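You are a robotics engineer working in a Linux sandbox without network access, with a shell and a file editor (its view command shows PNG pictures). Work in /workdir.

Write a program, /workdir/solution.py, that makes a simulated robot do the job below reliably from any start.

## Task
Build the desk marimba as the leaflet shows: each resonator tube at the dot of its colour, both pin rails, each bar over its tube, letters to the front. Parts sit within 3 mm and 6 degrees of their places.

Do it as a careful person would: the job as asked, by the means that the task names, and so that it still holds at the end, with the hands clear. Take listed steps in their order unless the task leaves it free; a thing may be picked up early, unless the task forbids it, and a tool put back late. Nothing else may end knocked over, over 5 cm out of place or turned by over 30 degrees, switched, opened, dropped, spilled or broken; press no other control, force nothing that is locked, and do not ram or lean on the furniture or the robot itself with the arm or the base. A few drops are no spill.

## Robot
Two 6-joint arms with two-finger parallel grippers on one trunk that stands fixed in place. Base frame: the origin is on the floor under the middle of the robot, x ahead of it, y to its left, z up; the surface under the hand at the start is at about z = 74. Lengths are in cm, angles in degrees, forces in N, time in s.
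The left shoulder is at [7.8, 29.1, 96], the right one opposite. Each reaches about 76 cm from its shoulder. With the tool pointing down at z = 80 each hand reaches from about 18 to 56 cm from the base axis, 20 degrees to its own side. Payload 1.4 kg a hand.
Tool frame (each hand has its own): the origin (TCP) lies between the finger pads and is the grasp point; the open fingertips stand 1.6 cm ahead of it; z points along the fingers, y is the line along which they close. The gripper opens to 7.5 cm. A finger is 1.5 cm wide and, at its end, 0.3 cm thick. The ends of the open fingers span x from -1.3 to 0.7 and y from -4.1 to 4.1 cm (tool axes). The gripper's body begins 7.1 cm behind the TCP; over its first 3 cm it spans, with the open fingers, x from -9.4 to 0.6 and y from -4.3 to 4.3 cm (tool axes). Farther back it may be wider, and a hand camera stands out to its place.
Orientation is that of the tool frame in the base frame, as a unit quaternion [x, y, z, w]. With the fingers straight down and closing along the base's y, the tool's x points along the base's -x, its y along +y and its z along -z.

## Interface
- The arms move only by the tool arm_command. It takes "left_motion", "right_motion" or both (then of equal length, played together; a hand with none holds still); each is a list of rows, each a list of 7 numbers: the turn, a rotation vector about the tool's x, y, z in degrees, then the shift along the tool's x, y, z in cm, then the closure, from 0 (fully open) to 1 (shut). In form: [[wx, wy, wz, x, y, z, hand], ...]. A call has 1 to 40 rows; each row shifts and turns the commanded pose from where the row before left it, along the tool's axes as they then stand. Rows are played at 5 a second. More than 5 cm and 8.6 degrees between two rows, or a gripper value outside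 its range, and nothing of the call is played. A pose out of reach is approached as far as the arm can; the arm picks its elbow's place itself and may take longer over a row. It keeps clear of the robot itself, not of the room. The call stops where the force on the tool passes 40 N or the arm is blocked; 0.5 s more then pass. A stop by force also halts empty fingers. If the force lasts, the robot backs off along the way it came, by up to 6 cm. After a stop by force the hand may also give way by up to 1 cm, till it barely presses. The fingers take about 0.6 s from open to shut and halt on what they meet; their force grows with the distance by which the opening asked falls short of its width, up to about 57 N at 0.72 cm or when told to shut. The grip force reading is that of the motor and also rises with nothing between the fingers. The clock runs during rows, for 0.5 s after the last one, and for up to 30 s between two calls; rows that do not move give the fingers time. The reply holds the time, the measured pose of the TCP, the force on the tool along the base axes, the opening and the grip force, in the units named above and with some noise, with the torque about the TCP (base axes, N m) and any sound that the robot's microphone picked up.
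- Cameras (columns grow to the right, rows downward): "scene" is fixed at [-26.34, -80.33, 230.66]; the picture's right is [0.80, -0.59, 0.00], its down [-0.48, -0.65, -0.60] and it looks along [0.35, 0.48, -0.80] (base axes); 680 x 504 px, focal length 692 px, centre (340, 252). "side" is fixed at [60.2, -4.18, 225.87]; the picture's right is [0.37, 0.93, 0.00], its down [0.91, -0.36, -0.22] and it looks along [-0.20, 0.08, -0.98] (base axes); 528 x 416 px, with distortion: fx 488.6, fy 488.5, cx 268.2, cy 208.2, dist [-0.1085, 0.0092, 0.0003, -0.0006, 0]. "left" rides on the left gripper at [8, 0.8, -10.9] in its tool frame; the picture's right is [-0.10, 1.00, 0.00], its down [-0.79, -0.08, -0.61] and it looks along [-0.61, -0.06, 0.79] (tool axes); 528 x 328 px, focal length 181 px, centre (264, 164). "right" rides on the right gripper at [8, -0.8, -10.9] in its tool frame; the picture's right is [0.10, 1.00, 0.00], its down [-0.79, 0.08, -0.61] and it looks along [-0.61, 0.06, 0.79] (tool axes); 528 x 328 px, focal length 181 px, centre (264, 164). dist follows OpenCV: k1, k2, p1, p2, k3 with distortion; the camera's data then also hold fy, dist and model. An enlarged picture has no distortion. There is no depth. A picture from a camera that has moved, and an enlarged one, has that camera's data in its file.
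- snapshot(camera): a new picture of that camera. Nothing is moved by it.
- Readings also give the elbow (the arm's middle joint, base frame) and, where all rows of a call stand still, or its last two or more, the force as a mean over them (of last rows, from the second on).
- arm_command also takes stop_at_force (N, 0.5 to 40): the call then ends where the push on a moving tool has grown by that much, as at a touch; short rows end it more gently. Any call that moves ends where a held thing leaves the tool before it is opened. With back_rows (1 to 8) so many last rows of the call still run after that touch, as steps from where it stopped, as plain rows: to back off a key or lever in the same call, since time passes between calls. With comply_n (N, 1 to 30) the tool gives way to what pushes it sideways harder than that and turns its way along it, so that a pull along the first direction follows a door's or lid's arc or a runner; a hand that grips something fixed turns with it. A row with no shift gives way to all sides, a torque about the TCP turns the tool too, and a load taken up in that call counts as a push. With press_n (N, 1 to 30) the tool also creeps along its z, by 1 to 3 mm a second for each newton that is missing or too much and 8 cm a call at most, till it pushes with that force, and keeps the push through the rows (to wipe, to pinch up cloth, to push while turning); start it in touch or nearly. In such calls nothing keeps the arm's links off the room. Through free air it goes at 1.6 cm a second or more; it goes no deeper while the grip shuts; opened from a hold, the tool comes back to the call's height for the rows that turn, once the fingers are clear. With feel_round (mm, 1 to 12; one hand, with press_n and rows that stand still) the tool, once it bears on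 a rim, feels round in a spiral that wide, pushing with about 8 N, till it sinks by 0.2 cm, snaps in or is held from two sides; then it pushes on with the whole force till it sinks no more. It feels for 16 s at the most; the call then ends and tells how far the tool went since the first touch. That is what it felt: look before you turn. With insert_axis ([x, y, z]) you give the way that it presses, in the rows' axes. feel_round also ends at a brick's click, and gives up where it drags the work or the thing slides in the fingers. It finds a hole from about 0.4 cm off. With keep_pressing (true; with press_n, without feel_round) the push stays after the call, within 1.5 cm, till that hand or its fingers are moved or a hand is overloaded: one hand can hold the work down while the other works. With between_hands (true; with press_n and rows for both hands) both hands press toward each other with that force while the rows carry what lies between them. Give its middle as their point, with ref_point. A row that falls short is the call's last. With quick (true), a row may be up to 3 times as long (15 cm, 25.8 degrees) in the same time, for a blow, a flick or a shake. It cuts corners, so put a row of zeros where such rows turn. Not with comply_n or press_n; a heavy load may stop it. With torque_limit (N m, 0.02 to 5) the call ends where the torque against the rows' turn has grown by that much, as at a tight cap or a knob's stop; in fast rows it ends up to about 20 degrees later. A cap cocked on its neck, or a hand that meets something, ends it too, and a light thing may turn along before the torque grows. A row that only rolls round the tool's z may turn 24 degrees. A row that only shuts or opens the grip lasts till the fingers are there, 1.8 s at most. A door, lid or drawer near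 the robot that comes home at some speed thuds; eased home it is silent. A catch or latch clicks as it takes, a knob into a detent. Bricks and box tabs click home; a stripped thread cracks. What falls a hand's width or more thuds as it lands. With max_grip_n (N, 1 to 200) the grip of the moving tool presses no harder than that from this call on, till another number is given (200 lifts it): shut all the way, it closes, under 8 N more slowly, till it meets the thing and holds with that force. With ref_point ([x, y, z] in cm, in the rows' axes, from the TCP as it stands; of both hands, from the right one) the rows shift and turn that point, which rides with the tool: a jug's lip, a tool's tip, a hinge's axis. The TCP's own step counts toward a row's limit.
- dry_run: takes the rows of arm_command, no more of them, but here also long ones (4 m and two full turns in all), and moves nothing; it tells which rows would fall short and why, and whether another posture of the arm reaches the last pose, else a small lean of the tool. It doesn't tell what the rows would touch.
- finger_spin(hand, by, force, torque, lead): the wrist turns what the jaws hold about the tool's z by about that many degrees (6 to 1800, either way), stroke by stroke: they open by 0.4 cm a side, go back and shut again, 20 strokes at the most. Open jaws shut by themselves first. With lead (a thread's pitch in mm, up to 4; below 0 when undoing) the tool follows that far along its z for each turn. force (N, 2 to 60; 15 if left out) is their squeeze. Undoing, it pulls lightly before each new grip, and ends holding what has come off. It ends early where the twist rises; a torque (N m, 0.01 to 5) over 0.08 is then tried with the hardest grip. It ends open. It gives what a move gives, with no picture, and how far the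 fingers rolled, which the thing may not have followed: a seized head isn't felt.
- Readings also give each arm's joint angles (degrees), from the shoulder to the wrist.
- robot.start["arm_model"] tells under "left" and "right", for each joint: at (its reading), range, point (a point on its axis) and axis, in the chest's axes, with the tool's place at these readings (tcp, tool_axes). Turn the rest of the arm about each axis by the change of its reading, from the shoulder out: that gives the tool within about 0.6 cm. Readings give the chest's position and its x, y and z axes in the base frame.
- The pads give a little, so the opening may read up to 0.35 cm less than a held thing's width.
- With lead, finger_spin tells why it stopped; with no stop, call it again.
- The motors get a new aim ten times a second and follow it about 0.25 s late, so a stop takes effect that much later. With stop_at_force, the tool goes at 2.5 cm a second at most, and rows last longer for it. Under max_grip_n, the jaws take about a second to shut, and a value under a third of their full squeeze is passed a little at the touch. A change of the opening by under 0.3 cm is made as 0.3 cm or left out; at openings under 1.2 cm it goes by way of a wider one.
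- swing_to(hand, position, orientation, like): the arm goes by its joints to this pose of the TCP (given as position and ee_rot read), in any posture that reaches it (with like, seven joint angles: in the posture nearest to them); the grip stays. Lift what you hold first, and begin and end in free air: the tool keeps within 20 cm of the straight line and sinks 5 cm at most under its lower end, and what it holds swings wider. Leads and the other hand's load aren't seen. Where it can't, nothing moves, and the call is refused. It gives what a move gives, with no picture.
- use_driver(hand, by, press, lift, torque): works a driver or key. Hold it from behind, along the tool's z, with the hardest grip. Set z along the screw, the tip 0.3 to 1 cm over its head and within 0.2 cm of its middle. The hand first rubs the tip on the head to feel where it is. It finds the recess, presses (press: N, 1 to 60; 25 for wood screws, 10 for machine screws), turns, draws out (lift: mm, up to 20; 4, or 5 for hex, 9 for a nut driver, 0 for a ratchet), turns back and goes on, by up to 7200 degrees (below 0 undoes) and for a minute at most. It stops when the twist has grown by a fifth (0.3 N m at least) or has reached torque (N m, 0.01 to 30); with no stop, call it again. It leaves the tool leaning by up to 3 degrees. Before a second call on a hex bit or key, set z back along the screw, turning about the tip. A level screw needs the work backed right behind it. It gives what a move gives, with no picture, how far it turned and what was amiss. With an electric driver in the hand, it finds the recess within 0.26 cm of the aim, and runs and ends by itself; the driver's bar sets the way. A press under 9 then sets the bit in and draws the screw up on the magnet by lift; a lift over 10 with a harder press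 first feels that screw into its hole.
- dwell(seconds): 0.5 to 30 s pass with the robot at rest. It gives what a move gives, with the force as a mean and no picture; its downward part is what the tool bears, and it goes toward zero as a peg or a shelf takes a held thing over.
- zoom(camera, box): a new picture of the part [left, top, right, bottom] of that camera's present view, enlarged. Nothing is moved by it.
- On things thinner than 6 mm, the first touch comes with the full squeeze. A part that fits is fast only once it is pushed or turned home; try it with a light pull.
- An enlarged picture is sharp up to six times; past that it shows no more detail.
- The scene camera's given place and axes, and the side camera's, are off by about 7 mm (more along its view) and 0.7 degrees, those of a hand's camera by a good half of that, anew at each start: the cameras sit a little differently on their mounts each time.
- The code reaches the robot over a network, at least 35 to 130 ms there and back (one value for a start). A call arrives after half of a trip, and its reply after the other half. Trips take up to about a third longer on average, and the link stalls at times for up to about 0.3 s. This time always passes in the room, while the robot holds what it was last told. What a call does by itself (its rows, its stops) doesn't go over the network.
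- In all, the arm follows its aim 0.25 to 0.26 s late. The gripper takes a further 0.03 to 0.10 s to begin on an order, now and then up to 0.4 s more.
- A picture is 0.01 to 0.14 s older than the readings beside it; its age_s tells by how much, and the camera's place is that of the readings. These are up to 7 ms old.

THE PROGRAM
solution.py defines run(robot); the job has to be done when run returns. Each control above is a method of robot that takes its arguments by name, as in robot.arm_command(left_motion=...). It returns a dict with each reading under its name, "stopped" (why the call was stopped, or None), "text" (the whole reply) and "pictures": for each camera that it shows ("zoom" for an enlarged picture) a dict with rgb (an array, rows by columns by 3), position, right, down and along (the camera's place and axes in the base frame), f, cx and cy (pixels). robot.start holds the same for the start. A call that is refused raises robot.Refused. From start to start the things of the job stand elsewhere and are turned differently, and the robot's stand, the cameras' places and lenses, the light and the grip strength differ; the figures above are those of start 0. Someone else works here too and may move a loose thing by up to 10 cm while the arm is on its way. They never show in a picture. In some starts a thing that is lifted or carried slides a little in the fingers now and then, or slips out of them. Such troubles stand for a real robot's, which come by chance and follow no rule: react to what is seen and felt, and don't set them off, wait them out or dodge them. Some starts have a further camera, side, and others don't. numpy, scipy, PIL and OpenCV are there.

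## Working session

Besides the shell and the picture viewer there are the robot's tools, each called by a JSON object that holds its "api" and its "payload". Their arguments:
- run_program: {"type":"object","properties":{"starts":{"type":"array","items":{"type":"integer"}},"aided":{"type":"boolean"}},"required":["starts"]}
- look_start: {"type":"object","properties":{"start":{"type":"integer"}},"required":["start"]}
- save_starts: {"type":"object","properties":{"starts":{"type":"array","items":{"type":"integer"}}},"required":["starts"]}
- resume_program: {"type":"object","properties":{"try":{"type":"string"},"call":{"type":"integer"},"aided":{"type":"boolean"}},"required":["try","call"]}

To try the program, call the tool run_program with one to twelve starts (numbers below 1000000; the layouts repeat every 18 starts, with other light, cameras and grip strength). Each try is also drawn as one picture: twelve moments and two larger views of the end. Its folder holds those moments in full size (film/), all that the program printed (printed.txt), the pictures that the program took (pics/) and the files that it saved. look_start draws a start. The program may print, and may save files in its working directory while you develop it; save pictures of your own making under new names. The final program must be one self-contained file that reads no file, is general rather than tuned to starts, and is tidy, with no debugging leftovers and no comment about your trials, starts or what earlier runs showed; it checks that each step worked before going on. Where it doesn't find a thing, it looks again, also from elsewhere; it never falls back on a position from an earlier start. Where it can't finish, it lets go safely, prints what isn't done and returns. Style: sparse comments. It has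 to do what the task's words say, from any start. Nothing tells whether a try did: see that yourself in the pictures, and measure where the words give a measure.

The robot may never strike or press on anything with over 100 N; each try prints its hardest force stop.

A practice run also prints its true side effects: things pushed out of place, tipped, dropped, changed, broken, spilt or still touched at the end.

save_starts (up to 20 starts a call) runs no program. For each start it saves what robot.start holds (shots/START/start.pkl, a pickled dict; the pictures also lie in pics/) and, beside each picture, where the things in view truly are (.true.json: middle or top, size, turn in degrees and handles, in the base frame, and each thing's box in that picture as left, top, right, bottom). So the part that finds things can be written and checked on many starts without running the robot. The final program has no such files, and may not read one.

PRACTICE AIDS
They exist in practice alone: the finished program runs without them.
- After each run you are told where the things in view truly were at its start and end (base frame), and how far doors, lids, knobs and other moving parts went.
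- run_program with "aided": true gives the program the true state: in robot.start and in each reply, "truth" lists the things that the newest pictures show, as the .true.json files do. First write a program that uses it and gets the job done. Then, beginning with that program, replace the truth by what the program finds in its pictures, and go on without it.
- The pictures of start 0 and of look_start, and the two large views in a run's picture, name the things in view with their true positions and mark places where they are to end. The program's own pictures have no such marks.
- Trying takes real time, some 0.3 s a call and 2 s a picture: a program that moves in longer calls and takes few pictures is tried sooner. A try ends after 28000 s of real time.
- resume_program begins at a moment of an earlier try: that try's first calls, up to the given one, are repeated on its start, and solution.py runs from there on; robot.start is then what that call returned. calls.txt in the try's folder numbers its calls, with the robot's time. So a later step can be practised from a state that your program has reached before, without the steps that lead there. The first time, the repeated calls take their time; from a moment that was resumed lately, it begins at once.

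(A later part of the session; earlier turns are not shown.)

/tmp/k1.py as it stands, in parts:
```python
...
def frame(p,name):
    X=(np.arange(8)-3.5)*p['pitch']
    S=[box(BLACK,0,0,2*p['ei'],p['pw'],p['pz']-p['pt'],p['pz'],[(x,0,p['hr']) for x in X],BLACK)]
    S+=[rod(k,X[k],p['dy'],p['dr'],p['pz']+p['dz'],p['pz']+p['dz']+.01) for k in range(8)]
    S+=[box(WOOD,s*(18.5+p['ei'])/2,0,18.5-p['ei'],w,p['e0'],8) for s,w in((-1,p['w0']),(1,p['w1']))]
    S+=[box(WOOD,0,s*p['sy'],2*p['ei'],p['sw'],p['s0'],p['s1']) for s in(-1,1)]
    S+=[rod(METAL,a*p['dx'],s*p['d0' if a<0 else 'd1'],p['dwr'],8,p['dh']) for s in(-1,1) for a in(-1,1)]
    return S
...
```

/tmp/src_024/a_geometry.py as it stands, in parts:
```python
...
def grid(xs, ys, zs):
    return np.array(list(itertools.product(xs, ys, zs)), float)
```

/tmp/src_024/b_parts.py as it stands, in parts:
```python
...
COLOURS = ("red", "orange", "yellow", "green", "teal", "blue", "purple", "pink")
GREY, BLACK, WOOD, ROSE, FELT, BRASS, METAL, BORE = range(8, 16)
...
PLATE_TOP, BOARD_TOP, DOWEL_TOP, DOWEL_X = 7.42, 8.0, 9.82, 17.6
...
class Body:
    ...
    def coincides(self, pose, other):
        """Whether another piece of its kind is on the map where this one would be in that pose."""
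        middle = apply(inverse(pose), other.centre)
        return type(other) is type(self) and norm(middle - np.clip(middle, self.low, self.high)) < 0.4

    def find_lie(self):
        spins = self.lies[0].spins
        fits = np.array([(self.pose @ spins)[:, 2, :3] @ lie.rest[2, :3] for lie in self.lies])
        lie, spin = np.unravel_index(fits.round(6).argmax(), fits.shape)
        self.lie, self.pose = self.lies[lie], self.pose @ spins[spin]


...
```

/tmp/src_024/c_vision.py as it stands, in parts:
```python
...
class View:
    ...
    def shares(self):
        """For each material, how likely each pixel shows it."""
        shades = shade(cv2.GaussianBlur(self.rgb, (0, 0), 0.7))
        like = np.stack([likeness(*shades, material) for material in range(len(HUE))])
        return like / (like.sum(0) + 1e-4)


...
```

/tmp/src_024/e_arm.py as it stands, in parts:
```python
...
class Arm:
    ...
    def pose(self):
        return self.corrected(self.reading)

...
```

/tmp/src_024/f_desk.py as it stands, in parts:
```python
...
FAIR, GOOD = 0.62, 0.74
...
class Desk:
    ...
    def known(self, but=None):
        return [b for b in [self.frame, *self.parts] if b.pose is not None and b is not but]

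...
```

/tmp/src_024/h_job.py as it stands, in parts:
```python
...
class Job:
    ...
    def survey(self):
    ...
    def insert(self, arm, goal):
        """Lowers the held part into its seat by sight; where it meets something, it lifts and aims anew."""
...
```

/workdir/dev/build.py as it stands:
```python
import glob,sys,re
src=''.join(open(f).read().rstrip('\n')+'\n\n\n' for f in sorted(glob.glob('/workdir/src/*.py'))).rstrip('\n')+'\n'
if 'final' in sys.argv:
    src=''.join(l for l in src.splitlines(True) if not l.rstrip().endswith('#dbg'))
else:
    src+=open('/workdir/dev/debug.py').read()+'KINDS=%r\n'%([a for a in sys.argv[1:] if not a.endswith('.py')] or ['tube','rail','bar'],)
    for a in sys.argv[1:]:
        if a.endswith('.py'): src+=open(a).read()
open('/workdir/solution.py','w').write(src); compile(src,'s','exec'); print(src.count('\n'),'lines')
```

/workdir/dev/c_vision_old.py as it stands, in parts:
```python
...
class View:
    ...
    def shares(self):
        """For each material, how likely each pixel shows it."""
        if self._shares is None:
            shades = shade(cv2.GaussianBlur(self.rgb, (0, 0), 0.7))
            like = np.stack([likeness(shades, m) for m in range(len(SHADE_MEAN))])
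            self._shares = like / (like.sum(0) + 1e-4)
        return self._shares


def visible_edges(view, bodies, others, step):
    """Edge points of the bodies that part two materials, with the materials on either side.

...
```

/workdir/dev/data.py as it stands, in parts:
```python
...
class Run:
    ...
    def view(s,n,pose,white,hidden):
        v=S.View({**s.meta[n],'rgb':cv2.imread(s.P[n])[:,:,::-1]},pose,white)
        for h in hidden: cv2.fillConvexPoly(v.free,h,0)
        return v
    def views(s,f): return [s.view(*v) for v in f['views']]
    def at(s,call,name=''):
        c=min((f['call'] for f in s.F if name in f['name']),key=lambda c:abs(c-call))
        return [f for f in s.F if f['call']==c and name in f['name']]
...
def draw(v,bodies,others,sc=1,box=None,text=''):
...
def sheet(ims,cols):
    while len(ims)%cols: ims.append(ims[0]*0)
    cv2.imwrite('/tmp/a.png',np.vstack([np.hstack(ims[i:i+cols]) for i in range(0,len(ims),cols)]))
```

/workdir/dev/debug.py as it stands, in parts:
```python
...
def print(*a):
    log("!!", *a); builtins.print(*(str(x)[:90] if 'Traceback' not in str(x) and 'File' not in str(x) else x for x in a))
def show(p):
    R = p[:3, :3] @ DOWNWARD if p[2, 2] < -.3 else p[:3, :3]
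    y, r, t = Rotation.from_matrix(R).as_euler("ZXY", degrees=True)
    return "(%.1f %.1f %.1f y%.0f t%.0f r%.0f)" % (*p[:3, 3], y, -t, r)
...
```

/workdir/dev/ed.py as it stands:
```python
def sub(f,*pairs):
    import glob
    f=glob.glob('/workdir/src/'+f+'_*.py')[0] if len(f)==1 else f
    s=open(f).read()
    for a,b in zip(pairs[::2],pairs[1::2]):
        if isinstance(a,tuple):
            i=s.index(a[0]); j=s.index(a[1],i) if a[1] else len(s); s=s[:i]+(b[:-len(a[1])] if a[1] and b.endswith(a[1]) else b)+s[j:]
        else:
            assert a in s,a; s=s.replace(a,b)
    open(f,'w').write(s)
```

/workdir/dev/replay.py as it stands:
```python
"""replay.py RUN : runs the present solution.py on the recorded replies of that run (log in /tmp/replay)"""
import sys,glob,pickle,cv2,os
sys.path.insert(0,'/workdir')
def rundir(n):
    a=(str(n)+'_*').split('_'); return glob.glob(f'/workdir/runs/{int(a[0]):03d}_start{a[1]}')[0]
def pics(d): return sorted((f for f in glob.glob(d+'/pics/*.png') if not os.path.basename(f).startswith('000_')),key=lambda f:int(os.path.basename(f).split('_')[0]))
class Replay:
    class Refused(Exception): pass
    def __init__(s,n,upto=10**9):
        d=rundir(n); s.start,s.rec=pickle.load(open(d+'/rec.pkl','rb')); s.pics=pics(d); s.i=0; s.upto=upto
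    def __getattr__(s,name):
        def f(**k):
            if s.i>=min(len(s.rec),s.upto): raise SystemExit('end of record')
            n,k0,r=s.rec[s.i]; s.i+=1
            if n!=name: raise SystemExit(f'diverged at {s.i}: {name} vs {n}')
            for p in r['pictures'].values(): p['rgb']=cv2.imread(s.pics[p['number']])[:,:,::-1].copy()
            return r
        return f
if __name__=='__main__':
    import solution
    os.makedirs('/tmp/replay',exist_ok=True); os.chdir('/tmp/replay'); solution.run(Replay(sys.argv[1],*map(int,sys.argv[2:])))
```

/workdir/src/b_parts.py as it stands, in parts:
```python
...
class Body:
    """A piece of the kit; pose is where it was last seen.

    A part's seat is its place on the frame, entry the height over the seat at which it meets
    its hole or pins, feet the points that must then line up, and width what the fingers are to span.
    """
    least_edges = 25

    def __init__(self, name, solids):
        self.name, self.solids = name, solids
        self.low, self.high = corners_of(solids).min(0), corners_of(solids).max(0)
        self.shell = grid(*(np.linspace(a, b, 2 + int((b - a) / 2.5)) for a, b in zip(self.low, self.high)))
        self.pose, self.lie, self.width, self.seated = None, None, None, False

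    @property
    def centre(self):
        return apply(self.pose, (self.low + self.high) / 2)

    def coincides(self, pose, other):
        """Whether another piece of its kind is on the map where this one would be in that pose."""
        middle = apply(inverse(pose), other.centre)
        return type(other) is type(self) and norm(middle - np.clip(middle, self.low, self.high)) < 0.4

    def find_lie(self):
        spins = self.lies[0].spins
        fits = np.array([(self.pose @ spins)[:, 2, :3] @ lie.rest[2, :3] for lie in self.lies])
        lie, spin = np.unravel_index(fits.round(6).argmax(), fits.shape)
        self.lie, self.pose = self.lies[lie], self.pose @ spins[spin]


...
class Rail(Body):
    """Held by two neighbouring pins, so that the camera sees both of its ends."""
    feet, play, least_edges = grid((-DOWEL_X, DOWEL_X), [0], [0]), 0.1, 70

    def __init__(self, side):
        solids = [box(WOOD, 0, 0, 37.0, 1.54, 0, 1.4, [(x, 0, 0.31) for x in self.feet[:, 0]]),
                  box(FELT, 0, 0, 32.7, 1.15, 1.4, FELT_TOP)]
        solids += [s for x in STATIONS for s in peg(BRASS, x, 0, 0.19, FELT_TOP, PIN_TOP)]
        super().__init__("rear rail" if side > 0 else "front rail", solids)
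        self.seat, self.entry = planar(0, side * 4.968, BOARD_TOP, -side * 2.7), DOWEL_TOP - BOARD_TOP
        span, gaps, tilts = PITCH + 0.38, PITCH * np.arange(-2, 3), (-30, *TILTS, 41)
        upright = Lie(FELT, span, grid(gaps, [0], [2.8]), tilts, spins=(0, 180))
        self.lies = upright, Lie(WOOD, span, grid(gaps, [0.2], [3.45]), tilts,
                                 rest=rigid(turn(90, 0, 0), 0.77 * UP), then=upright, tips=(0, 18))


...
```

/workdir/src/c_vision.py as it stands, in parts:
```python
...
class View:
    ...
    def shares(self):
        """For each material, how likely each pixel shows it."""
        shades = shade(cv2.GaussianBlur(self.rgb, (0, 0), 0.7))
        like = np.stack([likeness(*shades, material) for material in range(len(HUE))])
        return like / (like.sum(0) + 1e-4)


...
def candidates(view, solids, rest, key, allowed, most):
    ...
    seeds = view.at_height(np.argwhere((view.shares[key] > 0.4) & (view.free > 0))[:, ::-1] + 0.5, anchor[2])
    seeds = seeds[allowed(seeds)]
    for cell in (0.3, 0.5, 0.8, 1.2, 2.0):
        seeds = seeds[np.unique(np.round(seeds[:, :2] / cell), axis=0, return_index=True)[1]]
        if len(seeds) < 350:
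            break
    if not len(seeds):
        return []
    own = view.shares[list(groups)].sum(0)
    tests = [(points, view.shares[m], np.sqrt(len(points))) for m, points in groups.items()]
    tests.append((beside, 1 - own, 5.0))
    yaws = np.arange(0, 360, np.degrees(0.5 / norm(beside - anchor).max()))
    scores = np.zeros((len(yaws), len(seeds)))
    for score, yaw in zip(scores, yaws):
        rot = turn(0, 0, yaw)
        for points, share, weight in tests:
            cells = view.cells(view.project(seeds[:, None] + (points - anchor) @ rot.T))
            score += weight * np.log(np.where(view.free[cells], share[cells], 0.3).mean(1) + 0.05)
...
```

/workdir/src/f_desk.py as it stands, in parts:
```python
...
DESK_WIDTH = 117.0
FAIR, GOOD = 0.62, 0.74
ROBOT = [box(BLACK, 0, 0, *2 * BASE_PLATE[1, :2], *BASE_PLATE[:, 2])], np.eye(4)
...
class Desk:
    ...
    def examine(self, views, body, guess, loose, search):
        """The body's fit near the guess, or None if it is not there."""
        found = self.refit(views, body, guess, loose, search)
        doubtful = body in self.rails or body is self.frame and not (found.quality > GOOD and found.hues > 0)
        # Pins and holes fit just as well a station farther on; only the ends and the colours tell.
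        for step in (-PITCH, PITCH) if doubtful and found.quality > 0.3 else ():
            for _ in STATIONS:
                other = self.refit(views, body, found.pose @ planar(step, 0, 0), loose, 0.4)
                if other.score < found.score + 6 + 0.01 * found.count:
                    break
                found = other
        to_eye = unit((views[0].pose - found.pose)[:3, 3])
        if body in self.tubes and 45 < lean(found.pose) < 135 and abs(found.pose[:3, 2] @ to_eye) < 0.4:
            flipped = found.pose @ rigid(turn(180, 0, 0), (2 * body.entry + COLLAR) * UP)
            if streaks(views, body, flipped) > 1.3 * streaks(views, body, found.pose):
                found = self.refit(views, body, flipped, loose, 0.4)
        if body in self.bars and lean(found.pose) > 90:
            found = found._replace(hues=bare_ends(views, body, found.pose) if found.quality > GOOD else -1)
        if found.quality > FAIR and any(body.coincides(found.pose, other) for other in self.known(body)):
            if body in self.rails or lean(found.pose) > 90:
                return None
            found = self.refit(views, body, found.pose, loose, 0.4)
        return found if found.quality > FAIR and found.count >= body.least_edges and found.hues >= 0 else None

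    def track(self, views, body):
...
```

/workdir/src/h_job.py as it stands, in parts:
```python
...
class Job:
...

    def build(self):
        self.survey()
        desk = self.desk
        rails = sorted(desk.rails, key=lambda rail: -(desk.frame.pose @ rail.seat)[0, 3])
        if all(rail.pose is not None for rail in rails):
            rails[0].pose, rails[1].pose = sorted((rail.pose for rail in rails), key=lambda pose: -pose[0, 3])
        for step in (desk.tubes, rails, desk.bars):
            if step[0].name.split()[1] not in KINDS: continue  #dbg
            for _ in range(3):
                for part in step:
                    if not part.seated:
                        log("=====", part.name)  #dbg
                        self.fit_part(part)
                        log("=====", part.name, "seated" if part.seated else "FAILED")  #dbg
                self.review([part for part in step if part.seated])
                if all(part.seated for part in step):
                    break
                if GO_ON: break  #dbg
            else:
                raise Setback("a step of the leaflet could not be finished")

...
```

View /tmp/a.png

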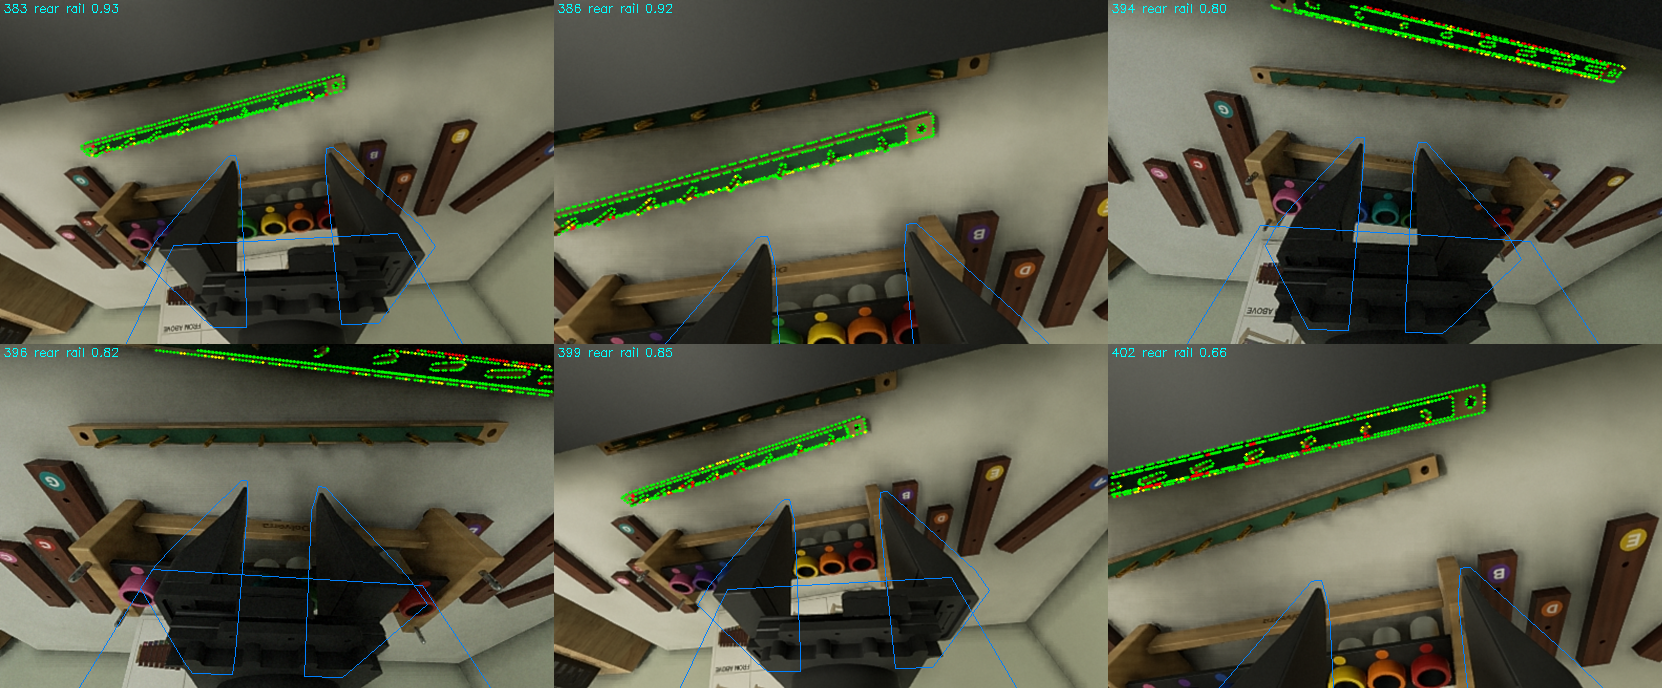

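```bash
cd /workdir && python3 - <<'E'
import sys; sys.path.insert(0,'dev')
from ed import sub
sub('c','''        return like / (like.sum(0) + 1e-4)
''','''        shares = like / (like.sum(0) + 1e-4)
        # In shadow, felt looks like the green paint, and both felt and wood get as dark as a hole.
        shares[FELT] += shares[COLOURS.index("green")]
        shares[[FELT, WOOD]] += 0.2 * shares[BORE]
        return shares
''',
'''    own = view.shares[list(groups)].sum(0)
''','''    own = np.minimum(view.shares[list(groups)].sum(0), 1)
''')
sub('b','''    least_edges = 25
''','''    least_edges, least_quality = 25, 0.62
''',
'''    feet, play, least_edges = grid((-DOWEL_X, DOWEL_X), [0], [0]), 0.1, 70
''','''    feet, play = grid((-DOWEL_X, DOWEL_X), [0], [0]), 0.1
    least_edges, least_quality = 150, 0.55
''')
sub('f','FAIR, GOOD = 0.62, 0.74','GOOD = 0.74',
'''        if found.quality > FAIR and any(body.coincides(found.pose, other) for other in self.known(body)):''',
'''        if found.quality > body.least_quality and any(body.coincides(found.pose, other) for other in self.known(body)):''',
'''        return found if found.quality > FAIR and found.count >= body.least_edges and found.hues >= 0 else None
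''','''        there = found.quality > body.least_quality and found.count >= body.least_edges and found.hues >= 0
        return found if there else None
''')
sub('h',('    def build(self):','            if step[0].name'),'''    def steps(self):
        """The leaflet's steps. Of the rails, which are alike, the farther one goes first and to the farther place."""
        desk = self.desk
        yield desk.tubes
        rails = sorted(desk.rails, key=lambda rail: -(desk.frame.pose @ rail.seat)[0, 3])
        poses = sorted((rail.pose for rail in rails), key=lambda pose: 0 if pose is None else -pose[0, 3])
        rails[0].pose, rails[1].pose = poses
        for rail in rails:
            if rail.pose is not None:
                rail.find_lie()
        yield rails
        yield desk.bars

    def build(self):
        self.survey()
        for step in self.steps():
''')
E
grep -n FAIR src/*.py; python3 dev/build.py; dev/lg 30_1861 284 322 250; echo; dev/lg 30_1849 140 186 200 "offsets|BLOCK|!!|plan"
```

```text
1755 lines
285 at [.04 -.02 .03] [.8 .4 .6]
286 gap 3.46 [-.6 .5 .7]
288 travel right (21.4 -38.5 90.8 y18 t0 r-0) off [-.05 .08 -.13] [-20. -15. 135. 57. -. -38.]
289 grip 1.00/53 [-.45 -.22 .] [-.04 -.08 .04]
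289 destination direct -1.5 best .5
290 TEXT stopped in row 8 (right hand): the held thing left the tool; the commanded pose is now the measured one
290 !! pink tube: the pink tube slipped out
292 travel right (28.7 -27.4 90.8 y54 t-0 r-1) off [. . .] [13. -3. 124. 56. . -40.]
293 travel right (24.0 -36.0 95.0 y-0 t-12 r0) off [.23 .13 -.13] [-13. . 115. 73. -2. -13.]
297 observe right level [-.4 .49 .33] | frame .75/464 [-.42 -.42 -.03] | teal bar 1.00/54 [.59 -.22 -.13] | front rail .79/663 [-.86 -.22 .25] | red bar .93/117 [.1 -1.64 -.08] | pink bar .96/74 [.38 -1.18 -.16] | rear rail .65/712 [-.44 -.41 .38] | 
297 plan pink tube 1 right (28.1 -28.9 77.0 y61 t-0 r0) makeshift 0 totals [11.63 16.67 16.3]
298 travel right (28.1 -28.9 88.7 y61 t-0 r0) off [-.35 -.29 .02] [11. -3. 129. 52. -. -49.]
299 observe right level [-.19 -.92 -.25] | pink tube .96/28 [-49.79 27.12 1.12] | teal bar 1.00/54 [.15 -.07 -.12] | red bar .98/101 [.03 -.38 -.09] | pink bar 1.00/110 [-.1 -.14 -.04]
299 pick 4.0 off [-.36 1.42 -10.31] [1.17 -1.68 -1.2] change [-.64 1.17 .] [. . -.13]
301 observe right level [-.07 -.13 -.07] | pink tube .98/34 [-50.04 26.49 1.17] | teal bar 1.00/68 [.69 -.64 -.06] | red bar 1.00/142 [-.09 -.02 -.04] | pink bar .98/106 [.05 .09 .03]
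301 pick 1.7 off [-.29 .08 -2.4] [-.14 .2 .65] change [-.62 1.36 .] [-. . -.69]
303 observe right level [.05 -.05 .04] | pink tube .94/54 [-49.8 26.91 1.3] | teal bar 1.00/106 [-.19 -.02 .03] | red bar 1.00/115 [-.25 .14 -.05]
303 pick 1.7 off [-.04 -.05 .11] [.17 . .42] change [-.63 1.33 .] [-. . -.35]
305 at [.04 -.07 .13] [-.5 -.3 -.2]
306 gap 3.39 [.7 -.2 .7]
308 grip 1.00/22 [.48 .27 .] [.02 -.09 -.06]
308 destination direct inf best 2.4
309 travel right (31.3 8.3 90.5 y120 t1 r0) off [.5 .07 .04] [60. 48. 52. 76. 1. -58.]
310 missed purple bar
310 observe right level [.3 -.29 -.04] | frame .90/459 [.12 -.27 -.04] | front rail .94/192 [.65 -1.41 .07] | rear rail .90/263 [.43 -1.01 .13] | orange bar .93/107 [-1.11 .31 .01] | yellow bar 1.00/53 [-1.52 1.25 -.06]
310 grip 1.00/21 [-.18 .27 -.] [.02 -.18 .04]
312 missed purple bar
312 missed orange bar
312 observe right level [. -.02 -.12] | frame .96/397 [.05 -.12 -.03] | front rail .89/234 [.08 -.94 .01] | rear rail .84/238 [-.08 -.33 .03]
312 grip .95/20 [1.05 .13 .] [.01 -. .06]
313 put (31.4 5.2 76.9 y-130 t21 r82) [-9.6 .6 30.2]
314 TEXT stopped in row 1 (right hand): the force on the tool passed its limit at 40 N (the readings are from after the stop); the commanded pose is now the measured one
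314 !! pink tube: the right arm was stopped: stopped in row 1 (right hand): the force on the tool passed its limit at 40 N (the readings are from after the stop); the commanded pose is now the measured one
315 travel right (29.4 7.5 88.9 y119 t1 r5) off [.22 .02 -.24] [61. 47. 59. 73. 4. -58.]
316 travel right (26.0 -38.0 98.0 y-0 t-0 r0) off [-.21 .06 .3] [-18. -7. 111. 72. . -19.]
317 travel left (26.0 12.0 98.0 y-0 t-0 r0) off [-.11 .23 .] [-35. 5. 99. 74. -2. -34.]
321 observe left level [.46 .53 .27] | frame .79/1529 [-.03 -.25 -.04] | front rail .82/1016 [.48 .73 .18] | rear rail .74/1505 [.25 -.6 .04] | purple bar .77/109 [.37 -1.11 -.31] | orange bar .92/97 [-.43 -1.88 -.37] | pink tube .86/58 [1.46 4.95 3.
321 plan pink tube 2 right (30.4 5.8 76.0 y48 t41 r0) makeshift 0 totals [8.66]
322 travel left (26.0 38.0 98.0 y-0 t-0 r0) off [-.45 -.23 .] [18. -5. 111. 74. -1. 17.]

140 offsets .91/576 [.07 -.07 -.33] [-1.14 -.27 .21] [.5 -1.1 12.6]
140 BLOCKED
145 offsets .92/647 [-.12 -.06 .21] [-.76 -.31 -.3] [-.4 .1 .4]
147 offsets .90/646 [.06 -.04 -.37] [-1.43 -.15 .78] [.1 -.8 12.6]
147 BLOCKED
152 offsets .92/660 [-.12 -.08 .12] [-1.17 -.29 -.04] [.3 -.5 -.1]
155 offsets .92/661 [-.18 .03 .33] [-.72 .06 .08] [.5 .3 -.1]
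159 offsets .94/665 [-.19 .09 .37] [-.52 -.08 .11] [-.2 -.3 .1]
161 offsets .92/672 [-.16 .04 .29] [-.05 .07 .06] [.1 .3 .8]
163 offsets .94/668 [-.13 -.01 .38] [-.46 -.11 -.04] [.1 -.3 .6]
165 offsets .92/662 [.35 .37 -.47] [-2.37 -.34 .05] [-.9 -.8 7.3]
167 offsets .93/666 [.14 .07 -.43] [-10.3 -.98 -.22] [.9 -3.3 5.8]
167 BLOCKED
172 offsets .86/619 [-.1 -.33 .01] [-.84 -.77 .08] [-3.2 .6 4.4]
175 offsets .87/625 [-.08 -.14 .31] [-1.23 -.03 .06] [.7 .3 1.3]
179 offsets .86/628 [.01 -.15 .26] [-.54 -.06 -.04] [.5 -.7 .9]
181 offsets .86/623 [.12 -.05 .25] [-.01 -.3 -.16] [-.6 -.6 .4]
183 offsets .84/610 [-.09 -.1 -.15] [-3.37 -.24 .22] [.2 -.1 1.6]
183 BLOCKED
184 !! orange tube: the orange tube does not go in
```

```bash
cd /workdir && dev/lg 30_1849 95 139 200 "offsets|BLOCK|!!|plan|grip|gap" | tail -32; dev/lg 30_1849 185 235 200 "offsets|BLOCK|!!|plan"; python3 - <<'E'
exec(open('/workdir/dev/data.py').read())
R=Run('30_1861'); ims=[]
for c in (297,310,312,321): print(c,S.show(R.at(c,'frame')[-1]['pose']))
f=R.at(312,'pink tube')[-1]; D,b=R.desk(f); ims.append(draw(R.views(f)[0],[(b.solids,b.pose)],[],1.5))
R=Run('30_1849')
for c in (138,140,181):
    f=R.at(c,'orange tube')[-1]; D,b=R.desk(f); v=R.views(f)[0]; ims.append(cv2.resize(draw(v,[(b.solids,b.pose),(D.frame.solids,R.at(c,'frame')[-1]['pose'])],[],1.5),ims[0].shape[1::-1]))
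sheet(ims,2)
E
```

```text
95 grip 1.00/53 [-.61 -.67 .] [.02 .02 -.09]
97 grip 1.00/41 [.02 -.06 -.] [. . -.]
99 grip 1.00/42 [.16 -.05 -.] [. .03 -.02]
103 plan orange tube 0 left (22.1 -16.5 80.7 y-30 t10 r0) makeshift 0 totals [.99]
113 gap 3.38 [.7 -3.1 -.4]
115 grip .95/45 [-.31 .29 -.] [.07 .19 .33]
119 grip .67/62 [.03 -.04 -.] [.01 -. .]
119 offsets .89/655 [.42 .19 1.61] [.46 .32 -1.2] [. -.3 .2]
122 grip .85/63 [-.05 -.04 .] [. -. -.]
122 offsets .92/614 [.06 -.01 .4] [-.05 -.16 .01] [-1. -.6 .7]
124 grip .81/67 [-.88 . .] [. -.03 -.03]
124 offsets .91/607 [.08 -.1 -.28] [-.74 -.17 .29] [1.5 -.9 12.2]
124 BLOCKED
129 grip .88/66 [-.45 -.04 .] [. -.05 .01]
129 offsets .91/574 [-.04 -. .29] [-.63 -.08 .08] [-.7 .3 .8]
131 grip .88/64 [-1.44 . -.] [.01 -.06 -.04]
131 offsets .89/569 [.02 .05 -.35] [-1.13 .09 .26] [.9 -.5 12.7]
131 BLOCKED
136 grip .81/68 [-.49 -.07 .] [. -.07 .02]
136 offsets .93/596 [-.02 .02 .3] [-.35 -.22 .14] [. .4 .1]
138 grip .78/69 [-.36 -.06 .] [. -.06 .02]
138 offsets .92/592 [.07 .02 .41] [-.41 .14 -.12] [-.3 .1 .6]
199 plan orange tube 0 left (22.7 48.5 80.7 y45 t10 r0) makeshift 0 totals [.8]
213 offsets .83/499 [-.24 -.44 1.6] [-.39 -.3 -1.04] [.1 .2 .4]
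215 offsets .85/524 [-.01 .04 .32] [-.04 . -.26] [.2 -.5 1.2]
217 offsets .85/502 [-.04 -.01 -.69] [-.07 -.08 -.19] [1. .5 .6]
219 offsets .83/496 [-.02 -.09 -2.26] [.28 .2 .45] [.6 -.3 .5]
221 offsets .82/492 [.02 .07 -3.74] [-.16 -.28 .49] [-.1 .9 .7]
223 offsets .81/482 [-.06 -.1 -4.65] [-.46 .11 .37] [-.1 .5 11.]
226 plan yellow tube 0 left (19.9 30.6 79.9 y-13 t-20 r0) makeshift 0 totals [9.1]
297 (39.8 -0.6 73.9 y-93 t1 r-0)
310 (19.5 25.8 74.1 y158 t0 r-0)
312 (36.3 1.8 73.9 y-93 t-0 r0)
321 (37.9 1.0 74.0 y-89 t-0 r-0)
```

View /tmp/a.png

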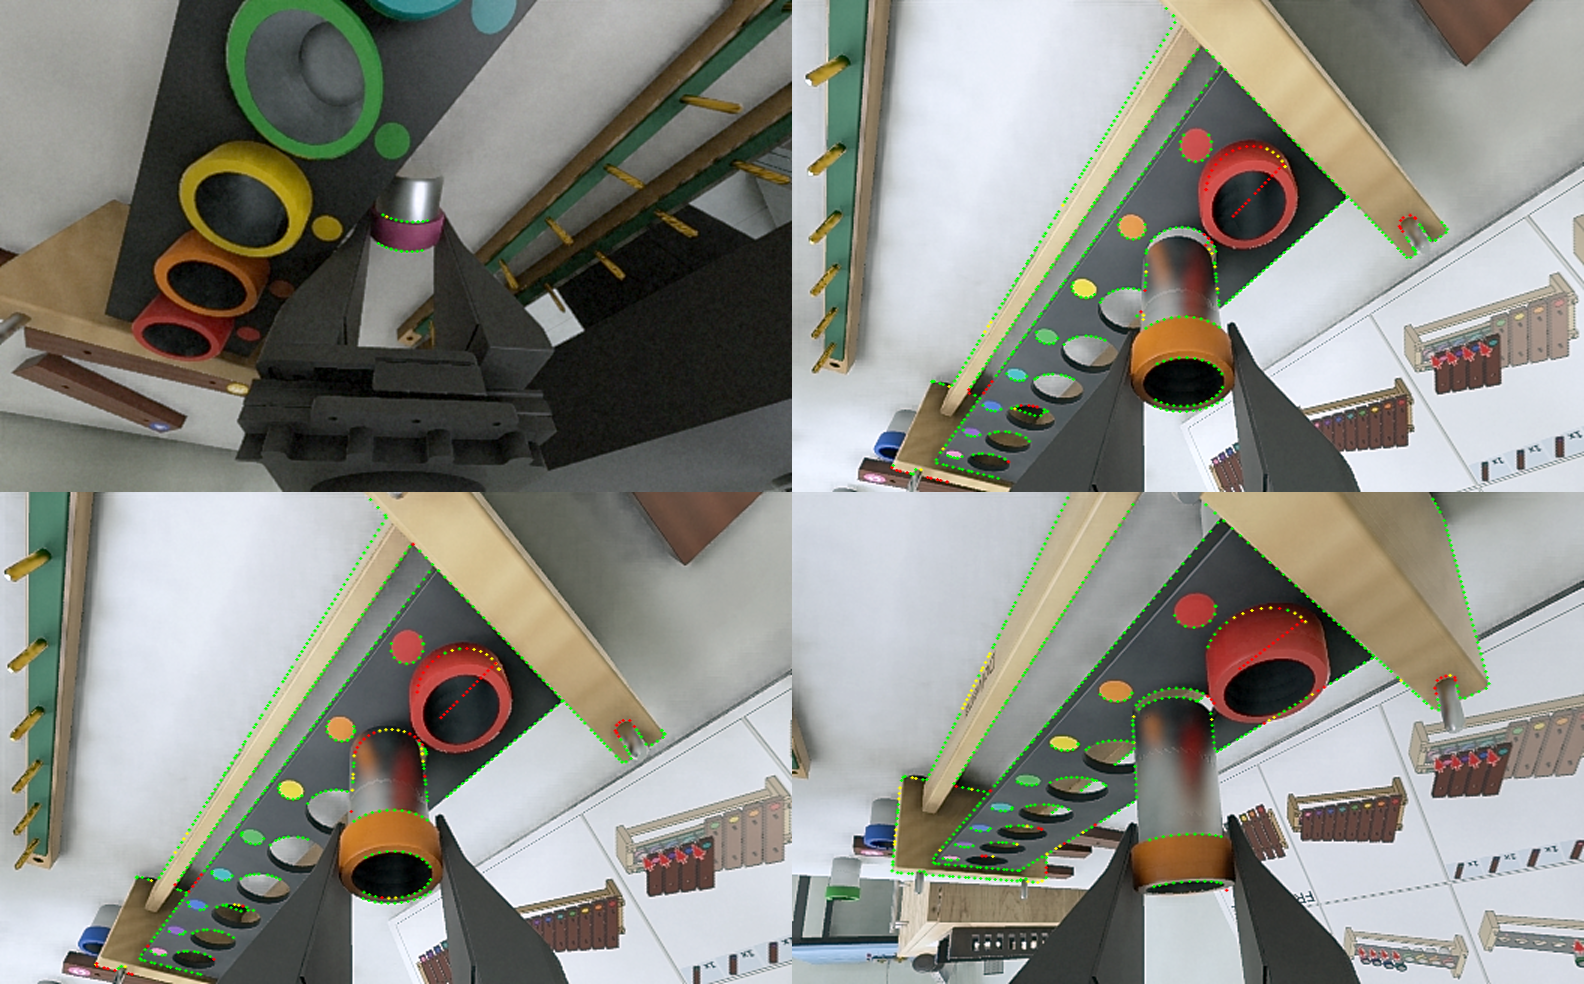

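```bash
cd /workdir; ls src dev runs | head -150; wc src/*.py
```

```text
dev:
base0.py
bench_detect.py
bench_frame.py
boot.py
build.py
c_vision_old.py
cal.py
calls.py
colours.py
crop.py
d_kin_old.py
data.py
debug.py
drops.py
ed.py
ends.py
entries.py
final.py
forces.py
jt.py
layouts.pkl
layouts.py
leant.py
lg
light.py
mont.py
noway.py
ov.py
plansim.py
replay.py
show_fit.py
touch.py
why.py
x_bars.py
x_drop.py
x_make.py

runs:
002_start6
003_start6
004_start4
005_start16
006_start7
007_start1
008_start1
009_start1
010_start1
010_start12
011_start1
012_start1
013_start0
013_start1
013_start12
013_start17
013_start5
013_start7
014_start7
015_start0
015_start12
015_start15
015_start17
015_start2
015_start5
015_start7
015_start8
016_start2
017_start0
017_start1
017_start12
017_start3
017_start4
017_start6
017_start7
017_start8
018_start18
018_start19
018_start21
018_start22
018_start24
018_start25
018_start26
018_start27
018_start28
018_start29
018_start30
018_start34
019_start20
019_start23
019_start26
019_start30
019_start31
019_start32
019_start33
019_start35
019_start36
019_start43
019_start45
019_start52
020_start0
020_start1
020_start10
020_start11
020_start12
020_start13
020_start2
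020_start3
020_start4
020_start6
020_start7
020_start9
021_start0
021_start11
021_start13
021_start2
021_start3
021_start6
021_start7
021_start9
022_start100
022_start101
022_start102
022_start103
022_start104
022_start105
022_start106
022_start107
022_start108
022_start109
022_start110
022_start115
023_start0
023_start10
023_start13
023_start15
023_start17
023_start5
023_start6
023_start7
024_start200
024_start201
024_start202
024_start203
024_start204
024_start205
024_start206
024_start207
024_start208
024_start209
024_start210
  101   331  2543 src/a_geometry.py
  163  1179  8541 src/b_parts.py
  344  2395 18570 src/c_vision.py
   99   697  5069 src/d_kinematics.py
  193  1081 10130 src/e_arm.py
  247  1651 13120 src/f_desk.py
  184  1194  9672 src/g_plan.py
  366  1996 17940 src/h_job.py
 1697 10524 85585 total
```

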